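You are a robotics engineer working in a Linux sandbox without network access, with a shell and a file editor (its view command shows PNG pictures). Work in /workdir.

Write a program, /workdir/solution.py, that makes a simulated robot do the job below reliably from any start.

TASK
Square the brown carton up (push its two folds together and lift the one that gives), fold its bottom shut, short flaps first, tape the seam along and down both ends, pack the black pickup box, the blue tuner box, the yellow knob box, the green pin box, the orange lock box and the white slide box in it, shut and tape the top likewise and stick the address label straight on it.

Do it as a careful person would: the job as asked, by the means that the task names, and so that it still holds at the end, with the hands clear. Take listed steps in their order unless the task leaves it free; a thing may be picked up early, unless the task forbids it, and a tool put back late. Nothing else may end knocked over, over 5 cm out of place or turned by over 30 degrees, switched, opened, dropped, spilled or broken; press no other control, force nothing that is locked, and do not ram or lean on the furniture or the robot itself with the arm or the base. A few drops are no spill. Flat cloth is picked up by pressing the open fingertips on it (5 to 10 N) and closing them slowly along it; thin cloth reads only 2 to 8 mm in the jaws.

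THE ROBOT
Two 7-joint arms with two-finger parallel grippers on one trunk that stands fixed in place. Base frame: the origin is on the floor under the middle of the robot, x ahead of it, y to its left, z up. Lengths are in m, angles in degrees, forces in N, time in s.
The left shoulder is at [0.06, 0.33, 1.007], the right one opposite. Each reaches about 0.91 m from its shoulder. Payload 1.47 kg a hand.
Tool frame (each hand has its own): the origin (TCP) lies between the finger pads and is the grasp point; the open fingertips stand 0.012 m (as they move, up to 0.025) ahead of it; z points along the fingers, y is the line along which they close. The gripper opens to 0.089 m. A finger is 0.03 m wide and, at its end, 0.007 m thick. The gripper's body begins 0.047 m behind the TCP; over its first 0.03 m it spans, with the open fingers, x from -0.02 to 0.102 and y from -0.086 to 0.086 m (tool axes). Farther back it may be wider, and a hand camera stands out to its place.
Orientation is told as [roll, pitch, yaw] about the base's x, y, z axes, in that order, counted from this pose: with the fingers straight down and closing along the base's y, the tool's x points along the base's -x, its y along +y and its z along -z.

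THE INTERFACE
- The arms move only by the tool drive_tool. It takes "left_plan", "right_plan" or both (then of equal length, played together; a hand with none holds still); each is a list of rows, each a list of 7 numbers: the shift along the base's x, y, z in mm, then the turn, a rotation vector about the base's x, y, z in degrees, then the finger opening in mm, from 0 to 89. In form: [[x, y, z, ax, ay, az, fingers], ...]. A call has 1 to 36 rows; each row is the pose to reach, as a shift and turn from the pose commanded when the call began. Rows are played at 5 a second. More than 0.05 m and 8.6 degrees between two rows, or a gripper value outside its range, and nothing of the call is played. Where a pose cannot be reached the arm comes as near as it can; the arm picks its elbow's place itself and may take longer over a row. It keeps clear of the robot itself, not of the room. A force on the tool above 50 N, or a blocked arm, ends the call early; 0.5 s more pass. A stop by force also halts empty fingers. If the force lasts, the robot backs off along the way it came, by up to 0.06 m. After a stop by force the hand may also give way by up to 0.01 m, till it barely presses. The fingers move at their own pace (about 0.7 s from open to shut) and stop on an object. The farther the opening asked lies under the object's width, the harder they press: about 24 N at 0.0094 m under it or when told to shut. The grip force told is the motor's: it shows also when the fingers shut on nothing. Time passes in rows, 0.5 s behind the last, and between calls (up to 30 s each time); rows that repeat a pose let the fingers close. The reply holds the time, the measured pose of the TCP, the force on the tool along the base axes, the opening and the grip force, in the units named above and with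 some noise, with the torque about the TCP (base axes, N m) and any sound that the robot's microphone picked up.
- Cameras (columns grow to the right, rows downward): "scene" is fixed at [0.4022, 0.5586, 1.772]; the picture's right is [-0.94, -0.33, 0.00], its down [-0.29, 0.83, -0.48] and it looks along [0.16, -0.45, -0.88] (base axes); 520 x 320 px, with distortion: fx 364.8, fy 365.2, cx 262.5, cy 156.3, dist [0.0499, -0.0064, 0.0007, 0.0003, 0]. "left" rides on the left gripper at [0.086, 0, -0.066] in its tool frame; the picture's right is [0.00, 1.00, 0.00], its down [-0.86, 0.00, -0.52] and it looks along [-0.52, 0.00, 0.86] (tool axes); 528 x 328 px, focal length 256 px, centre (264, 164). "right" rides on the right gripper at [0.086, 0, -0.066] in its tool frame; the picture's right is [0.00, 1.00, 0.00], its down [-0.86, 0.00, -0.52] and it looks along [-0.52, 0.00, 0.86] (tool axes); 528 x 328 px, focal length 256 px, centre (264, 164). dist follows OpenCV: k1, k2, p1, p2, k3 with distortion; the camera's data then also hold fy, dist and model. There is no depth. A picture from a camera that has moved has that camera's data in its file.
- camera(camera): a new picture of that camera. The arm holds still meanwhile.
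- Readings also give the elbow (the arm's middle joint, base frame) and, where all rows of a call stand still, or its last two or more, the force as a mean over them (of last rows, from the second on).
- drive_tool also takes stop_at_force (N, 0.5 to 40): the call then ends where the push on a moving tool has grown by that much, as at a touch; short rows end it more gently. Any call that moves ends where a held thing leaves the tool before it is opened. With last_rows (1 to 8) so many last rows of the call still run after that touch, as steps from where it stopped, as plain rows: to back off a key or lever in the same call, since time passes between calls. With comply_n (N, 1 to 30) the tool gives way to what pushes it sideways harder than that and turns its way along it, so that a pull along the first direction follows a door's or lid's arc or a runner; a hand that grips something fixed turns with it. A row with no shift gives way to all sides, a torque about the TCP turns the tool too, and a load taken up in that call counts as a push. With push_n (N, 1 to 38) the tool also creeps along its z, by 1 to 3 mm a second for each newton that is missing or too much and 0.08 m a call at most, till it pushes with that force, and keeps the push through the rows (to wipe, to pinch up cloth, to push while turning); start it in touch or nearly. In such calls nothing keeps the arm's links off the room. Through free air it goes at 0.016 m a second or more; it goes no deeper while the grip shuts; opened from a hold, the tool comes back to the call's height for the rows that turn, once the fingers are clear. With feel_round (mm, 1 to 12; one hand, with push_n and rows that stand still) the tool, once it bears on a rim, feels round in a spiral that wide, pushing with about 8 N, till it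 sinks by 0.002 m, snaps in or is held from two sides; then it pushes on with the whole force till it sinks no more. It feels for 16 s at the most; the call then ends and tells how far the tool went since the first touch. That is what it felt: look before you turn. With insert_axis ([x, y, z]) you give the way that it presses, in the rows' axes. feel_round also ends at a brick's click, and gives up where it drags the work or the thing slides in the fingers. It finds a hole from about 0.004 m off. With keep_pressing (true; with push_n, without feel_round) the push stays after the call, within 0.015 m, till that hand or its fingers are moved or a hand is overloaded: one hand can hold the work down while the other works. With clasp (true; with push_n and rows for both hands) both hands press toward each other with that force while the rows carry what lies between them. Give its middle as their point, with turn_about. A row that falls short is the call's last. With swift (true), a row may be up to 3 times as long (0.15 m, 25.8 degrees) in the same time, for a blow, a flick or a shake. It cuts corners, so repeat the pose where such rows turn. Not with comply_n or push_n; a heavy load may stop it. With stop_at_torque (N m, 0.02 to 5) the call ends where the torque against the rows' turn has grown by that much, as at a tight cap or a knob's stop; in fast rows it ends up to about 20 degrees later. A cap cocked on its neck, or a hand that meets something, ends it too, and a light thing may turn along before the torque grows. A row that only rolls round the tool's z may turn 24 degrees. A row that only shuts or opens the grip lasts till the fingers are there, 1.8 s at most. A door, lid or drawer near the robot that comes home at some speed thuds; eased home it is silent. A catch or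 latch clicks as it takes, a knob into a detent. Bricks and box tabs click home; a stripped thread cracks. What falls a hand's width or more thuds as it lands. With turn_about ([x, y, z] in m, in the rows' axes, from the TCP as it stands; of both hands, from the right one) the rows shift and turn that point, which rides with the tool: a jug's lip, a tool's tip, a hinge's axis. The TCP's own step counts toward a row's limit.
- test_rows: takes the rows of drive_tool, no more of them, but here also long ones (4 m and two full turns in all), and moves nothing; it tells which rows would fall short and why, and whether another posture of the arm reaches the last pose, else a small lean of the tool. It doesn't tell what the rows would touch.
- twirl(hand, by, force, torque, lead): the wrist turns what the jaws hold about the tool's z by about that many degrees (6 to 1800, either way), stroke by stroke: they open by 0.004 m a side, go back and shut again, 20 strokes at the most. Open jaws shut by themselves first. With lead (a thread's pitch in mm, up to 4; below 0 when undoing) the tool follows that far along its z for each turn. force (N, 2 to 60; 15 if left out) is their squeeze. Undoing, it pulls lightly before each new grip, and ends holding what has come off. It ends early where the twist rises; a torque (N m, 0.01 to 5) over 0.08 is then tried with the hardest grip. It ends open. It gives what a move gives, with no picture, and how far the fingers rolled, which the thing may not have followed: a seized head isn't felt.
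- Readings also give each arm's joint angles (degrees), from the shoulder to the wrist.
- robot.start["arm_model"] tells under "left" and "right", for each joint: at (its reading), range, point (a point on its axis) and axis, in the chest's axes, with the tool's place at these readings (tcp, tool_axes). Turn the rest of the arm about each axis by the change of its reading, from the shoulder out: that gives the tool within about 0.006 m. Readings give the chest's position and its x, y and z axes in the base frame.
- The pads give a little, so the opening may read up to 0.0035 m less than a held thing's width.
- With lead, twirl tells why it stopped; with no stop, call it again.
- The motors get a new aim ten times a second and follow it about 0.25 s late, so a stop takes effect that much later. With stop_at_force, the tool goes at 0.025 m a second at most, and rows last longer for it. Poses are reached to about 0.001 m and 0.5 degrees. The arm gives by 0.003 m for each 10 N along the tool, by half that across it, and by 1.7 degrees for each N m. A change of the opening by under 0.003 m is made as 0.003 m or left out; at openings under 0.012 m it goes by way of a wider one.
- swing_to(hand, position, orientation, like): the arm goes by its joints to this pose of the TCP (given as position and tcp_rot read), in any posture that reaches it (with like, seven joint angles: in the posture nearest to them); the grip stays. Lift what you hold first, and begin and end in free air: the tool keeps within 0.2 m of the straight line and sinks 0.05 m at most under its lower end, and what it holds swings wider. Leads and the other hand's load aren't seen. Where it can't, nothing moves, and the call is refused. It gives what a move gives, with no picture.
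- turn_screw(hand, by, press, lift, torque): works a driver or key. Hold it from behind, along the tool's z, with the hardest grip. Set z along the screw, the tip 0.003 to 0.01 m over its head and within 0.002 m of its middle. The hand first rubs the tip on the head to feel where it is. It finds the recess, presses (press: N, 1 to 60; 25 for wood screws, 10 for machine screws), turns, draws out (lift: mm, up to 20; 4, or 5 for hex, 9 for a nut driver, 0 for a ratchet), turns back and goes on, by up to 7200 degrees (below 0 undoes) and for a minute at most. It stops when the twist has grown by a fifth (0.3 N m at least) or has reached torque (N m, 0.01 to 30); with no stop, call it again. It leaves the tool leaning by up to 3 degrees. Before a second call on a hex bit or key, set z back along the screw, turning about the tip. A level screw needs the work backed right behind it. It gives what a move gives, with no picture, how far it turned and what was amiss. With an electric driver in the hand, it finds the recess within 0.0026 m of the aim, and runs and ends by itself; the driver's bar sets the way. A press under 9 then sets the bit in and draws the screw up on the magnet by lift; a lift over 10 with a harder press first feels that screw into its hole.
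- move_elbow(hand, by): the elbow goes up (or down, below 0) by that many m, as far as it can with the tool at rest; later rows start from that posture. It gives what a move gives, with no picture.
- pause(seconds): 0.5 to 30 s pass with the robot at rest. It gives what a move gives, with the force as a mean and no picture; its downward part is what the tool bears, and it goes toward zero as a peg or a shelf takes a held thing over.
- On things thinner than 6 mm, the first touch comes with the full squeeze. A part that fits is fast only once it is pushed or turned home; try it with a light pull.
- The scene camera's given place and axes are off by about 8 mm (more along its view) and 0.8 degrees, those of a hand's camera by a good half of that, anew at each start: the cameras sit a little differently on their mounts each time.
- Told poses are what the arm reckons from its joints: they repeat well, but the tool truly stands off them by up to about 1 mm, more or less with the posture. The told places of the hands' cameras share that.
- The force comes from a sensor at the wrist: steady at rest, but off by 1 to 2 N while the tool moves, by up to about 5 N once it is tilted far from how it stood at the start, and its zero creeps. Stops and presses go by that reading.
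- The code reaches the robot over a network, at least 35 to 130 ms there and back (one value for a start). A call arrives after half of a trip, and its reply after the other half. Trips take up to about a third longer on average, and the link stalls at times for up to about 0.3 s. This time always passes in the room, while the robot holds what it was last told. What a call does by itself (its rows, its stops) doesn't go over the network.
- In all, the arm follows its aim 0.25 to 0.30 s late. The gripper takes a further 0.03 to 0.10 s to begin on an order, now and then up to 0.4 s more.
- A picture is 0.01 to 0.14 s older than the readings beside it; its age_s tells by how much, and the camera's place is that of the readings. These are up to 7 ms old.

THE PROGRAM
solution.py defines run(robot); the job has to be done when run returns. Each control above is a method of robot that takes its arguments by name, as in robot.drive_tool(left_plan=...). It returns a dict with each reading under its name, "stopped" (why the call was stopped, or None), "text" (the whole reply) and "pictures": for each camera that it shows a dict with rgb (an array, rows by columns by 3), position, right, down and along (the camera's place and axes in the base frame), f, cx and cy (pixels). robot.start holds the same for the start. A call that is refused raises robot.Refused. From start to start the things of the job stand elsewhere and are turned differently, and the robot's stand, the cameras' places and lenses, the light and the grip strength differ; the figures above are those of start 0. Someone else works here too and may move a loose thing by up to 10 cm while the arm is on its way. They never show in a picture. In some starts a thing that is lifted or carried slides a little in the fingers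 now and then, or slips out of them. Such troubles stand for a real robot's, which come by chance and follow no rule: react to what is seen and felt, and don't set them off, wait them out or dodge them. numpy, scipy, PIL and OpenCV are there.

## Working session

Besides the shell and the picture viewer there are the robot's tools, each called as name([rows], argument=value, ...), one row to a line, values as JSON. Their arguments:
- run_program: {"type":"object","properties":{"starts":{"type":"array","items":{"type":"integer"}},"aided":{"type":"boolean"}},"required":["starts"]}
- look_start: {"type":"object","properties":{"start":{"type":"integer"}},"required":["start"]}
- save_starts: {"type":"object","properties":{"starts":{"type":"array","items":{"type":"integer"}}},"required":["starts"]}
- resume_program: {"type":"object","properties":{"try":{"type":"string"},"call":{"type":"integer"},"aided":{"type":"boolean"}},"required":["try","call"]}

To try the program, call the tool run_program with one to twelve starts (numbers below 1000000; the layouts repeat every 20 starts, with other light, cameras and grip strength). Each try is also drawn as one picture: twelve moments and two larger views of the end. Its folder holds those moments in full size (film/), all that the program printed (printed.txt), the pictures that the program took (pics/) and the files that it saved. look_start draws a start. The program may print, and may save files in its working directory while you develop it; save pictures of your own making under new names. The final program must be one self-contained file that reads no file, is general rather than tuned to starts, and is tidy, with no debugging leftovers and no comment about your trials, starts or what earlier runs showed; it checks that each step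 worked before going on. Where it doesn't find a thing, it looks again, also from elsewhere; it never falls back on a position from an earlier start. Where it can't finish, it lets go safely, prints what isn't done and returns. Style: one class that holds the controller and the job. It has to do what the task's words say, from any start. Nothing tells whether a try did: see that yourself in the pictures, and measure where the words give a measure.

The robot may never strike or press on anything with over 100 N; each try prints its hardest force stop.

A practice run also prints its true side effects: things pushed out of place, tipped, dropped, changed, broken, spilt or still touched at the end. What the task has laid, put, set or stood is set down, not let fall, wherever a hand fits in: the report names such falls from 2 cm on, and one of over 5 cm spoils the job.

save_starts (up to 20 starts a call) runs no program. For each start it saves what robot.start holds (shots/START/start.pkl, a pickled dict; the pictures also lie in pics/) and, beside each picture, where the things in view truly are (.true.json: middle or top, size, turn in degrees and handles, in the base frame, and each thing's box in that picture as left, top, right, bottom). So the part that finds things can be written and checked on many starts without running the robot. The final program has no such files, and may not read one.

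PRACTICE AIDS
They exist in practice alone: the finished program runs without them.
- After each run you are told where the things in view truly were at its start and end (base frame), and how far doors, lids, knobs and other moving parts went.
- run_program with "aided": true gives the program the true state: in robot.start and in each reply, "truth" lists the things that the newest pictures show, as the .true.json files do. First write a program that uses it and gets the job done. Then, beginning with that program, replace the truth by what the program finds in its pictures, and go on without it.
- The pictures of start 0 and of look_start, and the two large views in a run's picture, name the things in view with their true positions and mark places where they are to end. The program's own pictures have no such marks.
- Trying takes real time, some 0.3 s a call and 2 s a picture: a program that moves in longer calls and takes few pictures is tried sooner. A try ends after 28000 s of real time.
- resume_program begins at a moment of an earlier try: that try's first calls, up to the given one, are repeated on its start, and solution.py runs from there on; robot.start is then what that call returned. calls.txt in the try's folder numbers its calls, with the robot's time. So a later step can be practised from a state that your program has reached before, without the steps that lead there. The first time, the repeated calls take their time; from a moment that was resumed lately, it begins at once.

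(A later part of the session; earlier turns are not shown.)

View /workdir/m.png

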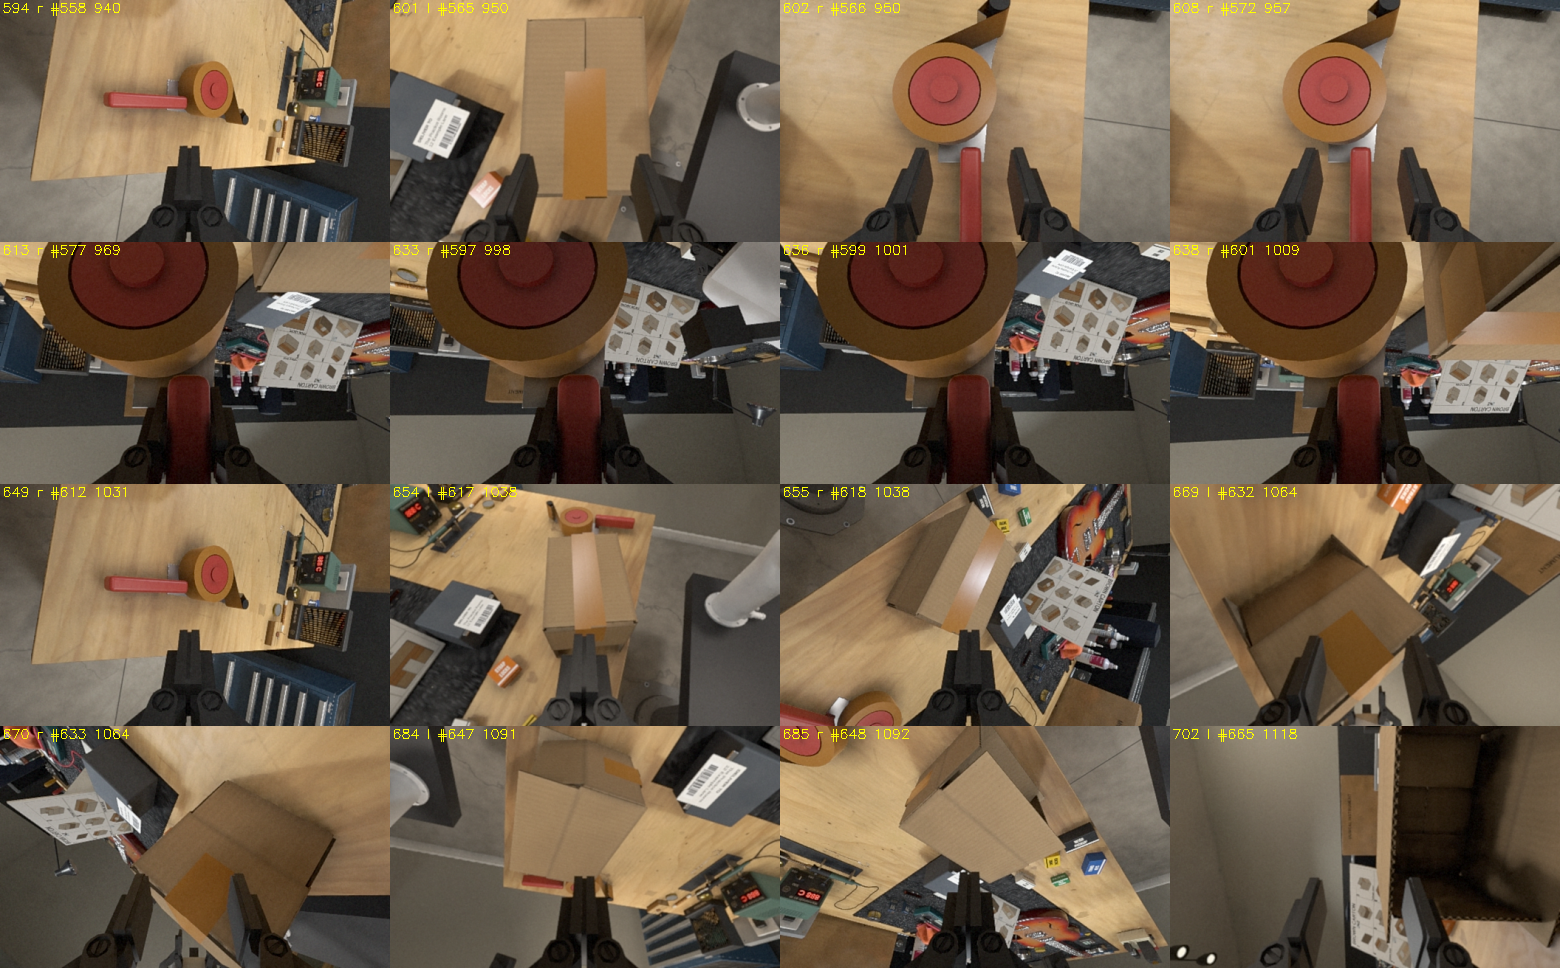

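```bash
cd /workdir; ls; wc -l core.py sight.py eyes.py job.py final.py; cat core.py
```

```text
__pycache__
aik.py
base.py
build.py
core.py
dev.py
droptest.py
dry.py
drypack.py
ed.py
exp_square.py
eyes.py
fake.py
final.py
full_aided.py
full_shadow.py
geo.py
guns.pkl
job.py
kin.py
label_resume.py
lg.sh
m.png
m1.png
m2.png
mkres.py
mont.py
old
pics
pinches.pkl
plain.py
pm.py
pretape.pkl
runs
shadow.py
shots
sight.py
solution.py
start0
steps.py
swings.pkl
t1.py
t10.py
t11.py
t12.py
t13.py
t14.py
t15.py
t16.py
t17.py
t18.py
t19.py
t2.py
t20.py
t21.py
t22.py
t23.py
t24.py
t25.py
t26.py
t27.py
t28.py
t29.py
t3.py
t30.py
t31.py
t32.py
t33.py
t34.py
t35.py
t36.py
t37.py
t38.py
t39.py
t4.py
t40.py
t41.py
t42.py
t43.py
t44.py
t5.py
t6.py
t7.py
t8.py
t9.py
t_box.py
t_cal.py
t_cal2.py
t_carton.py
t_eyes.py
t_flat.py
t_gun.py
t_held.py
tr.py
v
vd.py
   536 core.py
   290 sight.py
   269 eyes.py
   984 job.py
  2059 final.py
  4138 total
import functools
import math
import re

import cv2
import numpy as np
from scipy.spatial.transform import Rotation

X, Y, Z = np.eye(3)
HANDS = ('left', 'right')
SIDE = {'left': -1, 'right': 1}
TABLE = 0.85

# ---------------------------------------------------------------- geometry

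def vec(*parts):
    return np.array(parts, float)


def unit(v):
    return v / np.linalg.norm(v, axis=-1, keepdims=True)


def sind(angle):
    return np.sin(np.radians(angle))


def cosd(angle):
    return np.cos(np.radians(angle))


def level(heading):
    """Level unit vectors of those headings."""
    return np.stack([cosd(heading), sind(heading), np.zeros_like(heading)], -1)


def heading_of(v):
    return math.degrees(math.atan2(v[1], v[0]))


def wrap(angle, period=360):
    return (angle + period / 2) % period - period / 2


def at_height(point, z):
    return vec(point[0], point[1], z)


def turn(axis, angle):
    return Rotation.from_rotvec(unit(axis) * math.radians(angle)).as_matrix()


def turn_between(a, b):
    """Rotation vector, in degrees, that takes the axes a to the axes b."""
    return np.degrees(Rotation.from_matrix(b @ a.T).as_rotvec())


def frame(z, x):
    """Tool axes with the fingers along z and the camera as far toward x as that allows."""
    z = unit(z)
    x = unit(x - (x @ z) * z)
    return np.column_stack([x, np.cross(z, x), z])


DOWN = frame(-Z, -X)

# A pose is (TCP, tool axes, opening in mm).

def shifted(pose, by):
    return pose[0] + by, pose[1], pose[2]


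def opened(pose, opening):
    return pose[0], pose[1], opening


def backed(pose, by):
    return shifted(pose, -by * pose[1][:, 2])


def carried(pose, pivot, rotation, to):
    """The pose after what it holds has turned about pivot, and pivot has gone to another place."""
    return to + rotation @ (pose[0] - pivot), rotation @ pose[1], pose[2]


def between(a, b, share):
    rotation = Rotation.from_rotvec(np.radians(turn_between(a[1], b[1])) * share).as_matrix()
    return a[0] + (b[0] - a[0]) * share, rotation @ a[1], a[2] + (b[2] - a[2]) * share


def subdivide(paths, step, angle):
    """Equally long lists of poses, filled in so that no hand goes or turns more than that at once."""
    rows = {hand: [] for hand in paths}
    for k in range(len(next(iter(paths.values()))) - 1):
        count = max(math.ceil(max(np.linalg.norm(p[k + 1][0] - p[k][0]) / step,
                                  np.linalg.norm(turn_between(p[k][1], p[k + 1][1])) / angle, 1) - 1e-6)
                    for p in paths.values())
        for hand, p in paths.items():
            rows[hand] += [between(p[k], p[k + 1], i / count) for i in range(1, count + 1)]
    return rows


def tip_lead(opening):
    """How far the fingertips stand ahead of the TCP."""
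    return math.sqrt(0.055 ** 2 - (opening / 2000 - 0.009) ** 2) - 0.030


def view_pose(target, distance, azimuth, elevation, roll=0):
    """The pose from which a hand's camera looks down on the target, and sees it clear of the shut fingers."""
    along = cosd(elevation) * level(azimuth) - sind(elevation) * Z
    right = turn(along, roll) @ level(azimuth - 90)
    axes = turn(right, -8) @ np.column_stack([right, np.cross(along, right), along]) @ CAMERA_AXES.T
    return target - distance * along - axes @ CAMERA_AT, axes, 0


def touching(axes, point, normal, opening=0):
    """Pose whose fingertips, centred over the point, just touch the plane there."""
    n = axes.T @ normal
    rim = 0.015 * abs(n[0]) + (0.007 + opening / 2000) * abs(n[1])
    return point + normal * rim - axes[:, 2] * tip_lead(opening), axes, opening


# ---------------------------------------------------------------- the arms

SHOULDER = {'left': vec(0.06, 0.33, 1.007), 'right': vec(0.06, -0.33, 1.007)}
UPPER_ARM, FOREARM, WRIST_TO_TCP = vec(0.0525, 0, 0.293), vec(-0.0775, 0, 0.3425), vec(-0.076, 0, 0.247)
JOINT_LOW, JOINT_HIGH = vec(-175, -116, -175, -3, -175, -95, -175), vec(175, 118, 175, 181, 175, 178, 175)
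FLANGE = np.diag([-1.0, -1.0, 1.0])
SPINE = vec(-0.18, 0, 1), None, vec(0.1, 0, 1)
PEDESTALS = np.array([(*(SHOULDER[hand] - Z * down), 0.095) for hand in HANDS for down in (0, 0.1, 0.2)])
CAMERA_AT = vec(0.086, 0, -0.066)
CAMERA_AXES = np.array([[0, 1, 0], [-0.8563, 0, -0.5165], [-0.5165, 0, 0.8563]]).T

# Balls (x, y, z, radius) that fill the links and the gripper, each in its own axes.
LINK_BALLS = {
    2: [(0, 0, 0, .07), (0, 0, .08, .055), (0, 0, .15, .052), (.02, 0, .22, .052)],
    3: [(0, .04, 0, .056), (0, -.04, 0, .056), (-.05, 0, .07, .055), (-.0775, 0, .14, .048),
        (-.0775, 0, .21, .046), (-.0775, 0, .28, .046)],
    5: [(0, .03, 0, .05), (0, -.03, 0, .05), (-.076, 0, 0, .046), (-.076, 0, .05, .045), (-.076, 0, .1, .042)],
}
BODY_BALLS = [(0, 0, -.115, .04), (0, .026, -.075, .028), (0, -.026, -.075, .028), (-.035, 0, -.1, .023),
              (-.047, 0, -.085, .012),
              (.092, 0, -.083, .024), (.075, 0, -.115, .014), (.055, 0, -.14, .014)]


def spin(axis, angles):
    """Rotation matrices about the base's y (1) or z (2), one for each angle in radians."""
    i, j = ((2, 0), (0, 1))[axis - 1]
    m = np.zeros(np.shape(angles) + (3, 3))
    m[..., axis, axis] = 1
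    m[..., i, i] = m[..., j, j] = np.cos(angles)
    m[..., j, i] = np.sin(angles)
    m[..., i, j] = -m[..., j, i]
    return m


def joint_signs(hand):
    return np.array([SIDE[hand], 1] * 3 + [SIDE[hand]])


def chain(hand, q):
    """For postures q (n x 7): each joint's place and the axes of the link after it, the TCP and the tool's axes."""
    angles = np.radians(q * joint_signs(hand))
    axes, links = np.eye(3), []
    for k in range(7):
        axes = axes @ spin(2 - k % 2, angles[:, k])
        links.append(axes)
    shoulder = np.tile(SHOULDER[hand], (len(q), 1))
    elbow = shoulder + links[2] @ UPPER_ARM
    wrist = elbow + links[3] @ FOREARM
    tcp = wrist + links[5] @ WRIST_TO_TCP
    return [shoulder] * 3 + [elbow, wrist, wrist, tcp], links, tcp, links[6] @ FLANGE


def postures(hand, pose, step=6):
    """All postures that reach the pose, in steps of the last joint."""
    last = np.radians(np.arange(-168, 169, step)).repeat(2)
    branch = np.tile([1, -1], len(last) // 2)
    hand_axes = pose[1] @ FLANGE @ spin(2, -last)
    to_wrist = pose[0] - hand_axes @ WRIST_TO_TCP - SHOULDER[hand]
    upper, fore = np.linalg.norm(UPPER_ARM), np.linalg.norm(FOREARM)
    bend = ((to_wrist ** 2).sum(1) - upper ** 2 - fore ** 2) / (2 * upper * fore)
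    elbow = math.atan2(*UPPER_ARM[::2]) - math.atan2(*FOREARM[::2]) + np.arccos(np.clip(bend, -1, 1))
    line, fore_axis = unit(UPPER_ARM + spin(1, elbow) @ FOREARM), spin(1, elbow)[:, :, 2]
    aim, pitch_axis = unit(to_wrist), hand_axes[:, :, 1]
    across = aim - (aim * pitch_axis).sum(1, keepdims=True) * pitch_axis
    share = (line * fore_axis).sum(1) / np.linalg.norm(across, axis=1)
    forearm = (share[:, None] * unit(across)
               + (branch * np.sqrt(np.clip(1 - share ** 2, 0, 1)))[:, None] * np.cross(pitch_axis, unit(across)))

    def triad(a, b):
        c = unit(np.cross(a, b) + 1e-12)
        return np.stack([a, c, np.cross(a, c)], -1)

    arm = triad(aim, forearm) @ triad(line, fore_axis).transpose(0, 2, 1)
    rest = (arm @ spin(1, elbow)).transpose(0, 2, 1) @ hand_axes
    q = np.degrees(np.stack([np.arctan2(arm[:, 1, 2], arm[:, 0, 2]), np.arccos(np.clip(arm[:, 2, 2], -1, 1)),
                             np.arctan2(arm[:, 2, 1], -arm[:, 2, 0]), elbow, np.arctan2(-rest[:, 0, 1], rest[:, 1, 1]),
                             np.arctan2(-rest[:, 2, 0], rest[:, 2, 2]), last], 1))[(abs(bend) < 1) & (abs(share) < 1)]
    q = np.vstack([q, wrap(q * [1, -1, 1, 1, 1, 1, 1] + [180, 0, 180, 0, 0, 0, 0])]) * joint_signs(hand)
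    return q[(joint_room(q) > 5) & (abs(q[:, [0, 2]]).max(1) < 135)]


def joint_room(q):
    return np.minimum(q - JOINT_LOW, JOINT_HIGH - q).min(-1)


def jacobian(hand, places, links, tcp):
    """How the tool shifts and, weighted with a lever of 0.2 m, turns with each joint (n x 7 x 6)."""
    pivots = np.stack([links[k][:, :, 2 - k % 2] for k in range(7)], 1) * joint_signs(hand)[:, None]
    return np.concatenate([np.cross(pivots, tcp[:, None] - np.stack(places, 1)), 0.2 * pivots], 2)


def follow(hand, q, poses):
    """The postures (poses x n x 7) that the robot's least-motion rule runs through, and how far each run falls short."""
    run, short = [q], np.zeros(len(q))
    for a, b in zip(poses, poses[1:]):
        for target, axes, _ in subdivide({hand: [a, b]}, 0.025, 7)[hand] + [b]:
            places, links, tcp, tool = chain(hand, q)
            rates = jacobian(hand, places, links, tcp)
            error = np.hstack([target - tcp, 0.1 * np.cross(tool, axes, axis=-2).sum(2)])
            change = np.degrees(rates @ np.linalg.solve(rates.transpose(0, 2, 1) @ rates + 2e-5 * np.eye(6), error[:, :, None]))[:, :, 0]
            q = q + np.clip(change, -25, 25)
        short = np.maximum(short, np.linalg.norm(b[0] - chain(hand, q)[2], axis=1))
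        run.append(q)
    return np.array(run), short


def balls(hand, q, opening):
    """Balls (n x m x 4) that fill the arm, the gripper and, as the last two, the fingertips."""
    places, links, tcp, tool = chain(hand, q)
    half, tip = opening / 2000, tip_lead(opening)
    fingers = [(0, side * (half + out), tip - back, radius)
               for out, back, radius in ((.025, .06, .022), (.006, .033, .015), (.001, .011, .011)) for side in (1, -1)]
    parts = [(places[k], links[k], LINK_BALLS[k]) for k in LINK_BALLS] + [(tcp, tool, BODY_BALLS + fingers)]
    centres = [origin[:, None] + np.array(part)[:, :3] @ axes.transpose(0, 2, 1) for origin, axes, part in parts]
    radii = np.array([ball[3] for _, _, part in parts for ball in part])
    return np.concatenate([np.concatenate(centres, 1), np.broadcast_to(radii[:, None], (len(q), len(radii), 1))], 2)


def ball_gap(a, b):
    apart = np.linalg.norm(a[..., :, None, :3] - b[..., None, :, :3], axis=-1)
    return (apart - a[..., :, None, 3] - b[..., None, :, 3]).min((-1, -2))


def block_gap(some_balls, block):
    """Least room between the balls and a block, given as centre, heading (None for an upright drum) and half sizes."""
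    centre, heading, half = block
    out = abs((some_balls[..., :3] - centre) @ turn(Z, heading or 0))
    if heading is None:
        out = np.stack([np.hypot(out[..., 0], out[..., 1]) - half[0], out[..., 2] - half[2]], -1)
    else:
        out = out - half
    distance = np.linalg.norm(np.maximum(out, 0), axis=-1) + np.minimum(out.max(-1), 0)
    return (distance - some_balls[..., 3]).min(-1)


def shortfall(room, wanted):
    """Cost that is 0 with the wanted room, 1 with half of it and 4 with none."""
    return 4 * np.clip(1 - room / wanted, 0, None) ** 2


def strain(hand, q):
    """How awkward the postures are: near a joint's end or a singularity, or with the elbow in or down."""
    places, links, tcp, _ = chain(hand, q)
    freedom = np.linalg.svd(jacobian(hand, places, links, tcp), compute_uv=False)[:, -1]
    aim, elbow = unit(places[4] - places[0]), places[3] - places[0]
    up = unit(Z - aim * aim[:, 2:])
    swivel = np.degrees(np.arctan2((elbow * np.cross(aim, up)).sum(1) * SIDE[hand], (elbow * up).sum(1)))
    return (2 * shortfall(joint_room(q) - 3, 24) + 2 * shortfall(q[:, 3] - 25, 24) + shortfall(165 - q[:, 3], 16)
            + shortfall(freedom, 0.05) + shortfall(elbow[:, 0] + 0.32, 0.18) + ((swivel - 25) / 70) ** 2 + (q[:, 4] / 200) ** 2)


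class Core:
    """Drives the robot, keeps track of the things on the bench, and does the job."""

    def __init__(self, robot):
        self.robot, self.reply = robot, robot.start
        self.aim = {hand: self.measured(hand) for hand in HANDS}
        self.random = np.random.default_rng(0)
        self.busy = {}              # the hands that hold something, with the widths that it may read
        self.blocks = {}            # the room that each thing on the bench takes
        self.barred = []            # postures that the robot has refused
        self.whim = 0               # how much chance has a say in the choice of postures
        self.rips = 0               # how often the tape has been heard to rip off its roll
        self.doubted = np.zeros(3)  # the last place at which a thing was missed
        self.turning = []           # the states that the carton may be in while it is being turned
        self.fallen = set()         # the boxes that have been taken up and not seen at their place since
        self.cameras = self.gun_place = self.seat = self.label_hand = None
        self.gun_is_out = False

    # ------------------------------------------------------------ readings

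    def measured(self, hand):
        axes = Rotation.from_euler('xyz', self.reply[hand + '_tcp_rot'], degrees=True).as_matrix() @ DOWN
        return vec(*self.reply[hand + '_position']), axes, min(89.0, self.width(hand))

    def width(self, hand):
        return 1000 * self.reply[hand + '_grip_width']

    def force(self, hand):
        return vec(*self.reply[hand + '_ft_force'])

    def joints(self, hand):
        return vec(*self.reply[hand + '_joint angles'])

    def resync(self, hand):
        self.aim[hand] = opened(self.measured(hand), self.aim[hand][2])

    # ------------------------------------------------------------ straight moves

    def play(self, paths, step=0.04, angle=8.0, rest=0, loose=False, **options):
        """Drives the hands through their poses together.

        Tells whether it ended early: by a stop that was asked for or, if loose, at the end of an arm's reach."""
        rows = subdivide({hand: [self.aim[hand]] + list(p) for hand, p in paths.items()}, step, angle)
        rows = {hand: r + r[-1:] * rest for hand, r in rows.items()}
        while len(next(iter(rows.values()))):
            self.reply = self.robot.drive_tool(**options, **{
                hand + '_plan': [[*map(float, (p - self.aim[hand][0]) * 1000),
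                                  *map(float, turn_between(self.aim[hand][1], axes)), float(opening)]
                                 for p, axes, opening in r[:36]] for hand, r in rows.items()})
            why, text = self.reply['stopped'], self.reply['text']
            self.rips += str(self.reply.get('heard')).count('rip')
            short = re.search(r'row (\d+): [^)]*short by ([\d.]+) m and ([\d.]+)', text)
            done = int(re.search(r'stopped in row (\d+)', text).group(1)) if why else int(short.group(1)) if short else 36
            for hand, r in rows.items():
                self.aim[hand] = r[:done][-1]
            if why or short:
                for hand in rows:
                    self.resync(hand)
                if why and 'left the tool' in why:
                    print('   stop:', why, self.busy, [self.width(hand) for hand in HANDS])
                    if not self.still_held():
                        raise RuntimeError('a thing slipped out of the fingers')
                    rows = subdivide({hand: [self.aim[hand]] + r[done - 1:] for hand, r in rows.items()}, step, angle)
                    continue
                if (why and 'as much as was asked' in why) or (short and loose):
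                    return True
                raise RuntimeError(f'a move ended early ({why or short.group(0)})')
            rows = {hand: r[36:] for hand, r in rows.items()}
        return False

    def go(self, hand, *poses, **options):
        return self.play({hand: poses}, **options)

    def shift(self, hand, by, **options):
        return self.go(hand, shifted(self.aim[hand], by), **options)

    def grip(self, hand, opening):
        self.aim[hand] = opened(self.aim[hand], opening)
        self.go(hand, self.aim[hand], rest=4)

    def wait(self, seconds):
        self.reply = self.robot.pause(seconds=seconds)

    def hold(self, hand, opening, least, most, what):
        """Closes the fingers on a thing whose width lies between least and most."""
        self.grip(hand, opening)
        if not least < self.width(hand) < most:
            print('   width', self.width(hand))
            self.grip(hand, min(most + 20, 89))
            raise RuntimeError(f'{what} is not between the fingers')
        self.busy[hand] = (opening + self.width(hand)) / 2, self.width(hand) + 20

    def release(self, opening, *hands):
        for hand in hands:
            self.busy.pop(hand, None)
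        self.play({hand: [opened(self.aim[hand], opening)] for hand in hands}, rest=4)

    def still_held(self):
        """Whether all that was held still is. Fingers that have lost their hold are opened."""
        if self.busy:
            self.wait(1)
        lost = [hand for hand, (least, most) in self.busy.items() if not least < self.width(hand) < most]
        for hand in lost:
            self.resync(hand)
            self.release(min(self.width(hand) + 30, 89), hand)
        return not lost

    # ------------------------------------------------------------ planning

    def body(self, hand, q=None, opening=None):
        q = self.joints(hand)[None] if q is None else q
        return balls(hand, q, self.aim[hand][2] if opening is None else opening)

    def room(self, shapes, touched=()):
        """Room that an arm's balls (poses x ... x 4) have to the trunk and to the things on the table.

        touched tells for some things from which pose on they do not count."""
        room = np.min([ball_gap(shapes[..., 10:, :], PEDESTALS), block_gap(shapes, SPINE),
                       (shapes[..., 8:-2, 2] - shapes[..., 8:-2, 3]).min(-1) - TABLE], 0)
        for name, block in self.blocks.items():
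            count = 2 * touched[name] if name in touched else len(room)
            room[:count] = np.minimum(room[:count], block_gap(shapes[:count, ..., 4:, :], block))
        return room

    def is_barred(self, hand, q):
        """Which of the postures are like one that the robot has just refused."""
        return np.any([0 * q[:, 0]] + [abs(q - barred).max(1) < 15 for which, barred in self.barred if which == hand], 0)

    def rate(self, hand, path, touched):
        """The best few ways in which the arm can play the path, each as cost, first posture and balls on the way."""
        poses = [path[0]] + [between(a, b, share) for a, b in zip(path, path[1:]) for share in (0.5, 1)]
        q = postures(hand, poses[0])
        if not len(q):
            return []
        q = q[np.argsort(strain(hand, q))[:50 if len(path) < 8 else 120:2]]
        run, short = follow(hand, q, poses)
        strides = [3 + np.linalg.norm(b[0] - a[0]) / 0.004 + np.linalg.norm(turn_between(a[1], b[1])) for a, b in zip(poses, poses[1:])]
        haste = (abs(np.diff(run, axis=0)).max(2) / np.reshape(strides, (-1, 1))).max(0, initial=0)
        shapes = np.array([self.body(hand, r, pose[2]) for r, pose in zip(run, poses)])
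        cost = (strain(hand, run.reshape(-1, 7)).reshape(run.shape[:2]).max(0) + 2000 * np.clip(short - 0.001, 0, None)
                + 2 * shortfall(self.room(shapes, touched).min(0), 0.012) + 4 * np.clip(haste - 1.2, 0, None)
                + abs(q - self.joints(hand)).max(1) / 600 + abs(q - self.home(hand))[:, :3].max(1) / 300 + 8 * self.is_barred(hand, q)
                + self.whim * self.random.random(len(q)))
        return [(cost[k], q[k], shapes[:, k]) for k in np.argsort(cost)[:6:2]]

    def choose(self, path, options, **touched):
        """Cost, option and first posture for each hand in options, such that path(hand, option) suits the arms best.

        Earlier options are preferred. A hand without options stays where it is or, if it is free, goes home."""
        found = {}
        for hand in HANDS:
            found[hand] = [] if hand in options else [(0, None, None, self.body(hand))]
            if hand not in options and hand not in self.busy:
                found[hand].append((0.1, None, self.home(hand), self.body(hand, self.home(hand)[None])))
            for rank, option in enumerate(options.get(hand, ())):
                found[hand] += [(cost + rank / max(10, len(options[hand])), option, q, shapes)
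                                for cost, q, shapes in self.rate(hand, path(hand, option), touched)]
            found[hand] = sorted(found[hand], key=lambda way: way[0])[:14]
        best = 1e6, None, None
        for left in found['left']:
            for right in found['right']:
                if left[0] + right[0] < best[0]:
                    gap = ball_gap(left[3], right[3]).min()
                    cost = left[0] + right[0] + 2 * shortfall(gap, 0.03) + 0.2 * shortfall(gap, 0.08)
                    if cost < best[0]:
                        ways = {'left': left, 'right': right}
                        best = (cost, {hand: ways[hand][1] for hand in options},
                                {hand: way[2] for hand, way in ways.items() if way[2] is not None})
                        self.note = f'L {left[0]:.1f} R {right[0]:.1f} gap {1000 * gap:.0f}'
        return best

    def enter(self, path, options, **touched):
        """Chooses among the options and brings the hands to the first poses of their paths."""
        self.barred = []
        for _ in range(4):
            cost, chosen, starts = self.choose(path, options, **touched)
            if cost < 40 and self.travel(starts):
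                self.play({hand: path(hand, option)[:1] for hand, option in chosen.items()}, rest=3)
                return chosen
        raise RuntimeError('the arms cannot reach the work')

    @staticmethod
    @functools.cache
    def home(hand):
        pose = vec(0.3, -0.5 * SIDE[hand], 1.2), turn(Z, -160 * SIDE[hand]) @ DOWN, 0
        q = postures(hand, pose)
        return q[strain(hand, q).argmin()]

    def raised(self, hand, q, by):
        """The posture nearest to q with the tool moved up and toward the shoulder."""
        _, _, tcp, tool = chain(hand, q[None])
        shift = by * (Z + 0.4 * unit(at_height(SHOULDER[hand] - tcp[0], 0)))
        return follow(hand, q[None], [(tcp[0], tool[0], 0), (tcp[0] + shift, tool[0], 0)])[0][-1, 0]

    def route(self, hand, a, b, other):
        """The postures of a way from a to b past the other arm's balls, and how much room it lacks."""
        up_a, up_b, home = self.raised(hand, a, 0.12), self.raised(hand, b, 0.12), self.home(hand)
        ways = [[a, b], [a, up_a, b], [a, up_b, b], [a, up_a, up_b, b], [a, up_a, home, up_b, b]]
        vias = (up_a + up_b) / 2 + self.random.normal(0, 25, (150, 7))
        for via in vias[np.argsort(strain(hand, vias) + 2 * chain(hand, vias)[3][:, 2, 2])[:60]]:
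            ways.append([a, up_a, via, up_b, b] if len(ways) % 2 else [a, (a + up_a) / 2, via, b])
        best = None
        for stops in ways:
            legs = [np.linspace(p, q, 4 * math.ceil(abs(q - p).max() / 36 + 1e-6) + 1)[1:] for p, q in zip(stops, stops[1:])]
            way = np.vstack([a] + legs)
            shapes = self.body(hand, way)
            things = self.room(shapes)
            lack = (joint_room(way[1:]).min() < 3) + 0.02 * self.is_barred(hand, way[4::4]).sum()
            from_ends = np.linalg.norm(shapes[:, -1, :3] - shapes[[0, -1], None, -1, :3], axis=-1)
            for room, wanted in ((things, 0.03), (ball_gap(shapes, other), 0.05)):
                needed = np.minimum((room[[0, -1], None] - 0.003 + 0.15 * from_ends).min(0), wanted)
                lack += max(0, (needed - room).max())
            if best is None or lack < best[1] - 0.002:
                best = way[4::4], lack
            if lack < 0.002:
                break
        return best[0], best[1] + max(0, 0.015 - ball_gap(shapes[-1], other[0]))

    def ways_to(self, goals):
        """The arms' ways to the postures, one arm after the other; if need be, one of them first goes home."""
        hands, best = list(goals), None
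        moves = [[(hand, goals[hand]) for hand in order] for order in (hands, hands[::-1])[:len(hands)]]
        for steps in moves + [[(hand, self.home(hand))] + order for order in moves for hand in HANDS
                              if hand != order[0][0] and (hand in goals or hand not in self.busy)]:
            now, ways = {hand: self.joints(hand) for hand in HANDS}, []
            for hand, goal in steps:
                other = HANDS[hand == 'left']
                if abs(goal - now[hand]).max() > 1:
                    ways.append((hand, *self.route(hand, now[hand], goal, self.body(other, now[other][None]))))
                now[hand] = goal
            lack = sum(way[2] for way in ways)
            if best is None or lack < best[0] - 0.002:
                best = lack, ways
            if lack < 0.004:
                break
        if best[0] > 0.004:  # dbg
            print(f'   travel lacks {1000 * best[0]:.0f} mm')
        return [(hand, q) for hand, way, _ in best[1] for q in way]

    def travel(self, goals):
        """Takes the arms through free air to the postures. Tells whether the robot found a way."""
        for _ in range(3):
            try:
                for hand, q in self.ways_to(goals):
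                    self.swing(hand, q)
                return True
            except self.robot.Refused:
                print('   refused', hand, q.round(), __import__('sys').exc_info()[1])
                self.barred.append((hand, q))
        return False

    def swing(self, hand, q):
        _, _, tcp, tool = chain(hand, q[None])
        angles = Rotation.from_matrix(tool[0] @ DOWN).as_euler('xyz', degrees=True)
        self.reply = self.robot.swing_to(hand=hand, position=tcp[0].tolist(), orientation=angles.tolist(), like=q.tolist())
        self.resync(hand)
        if self.reply['stopped']:
            raise RuntimeError(f"a swing ended early ({self.reply['stopped']})")
        if abs(self.joints(hand) - q)[[1, 3, 4, 5, 6]].max() > 8:  # dbg
            print('   posture asked', q.round(), 'got', self.joints(hand).round())

    def park(self, *hands):
        self.travel({hand: self.home(hand) for hand in hands})
```

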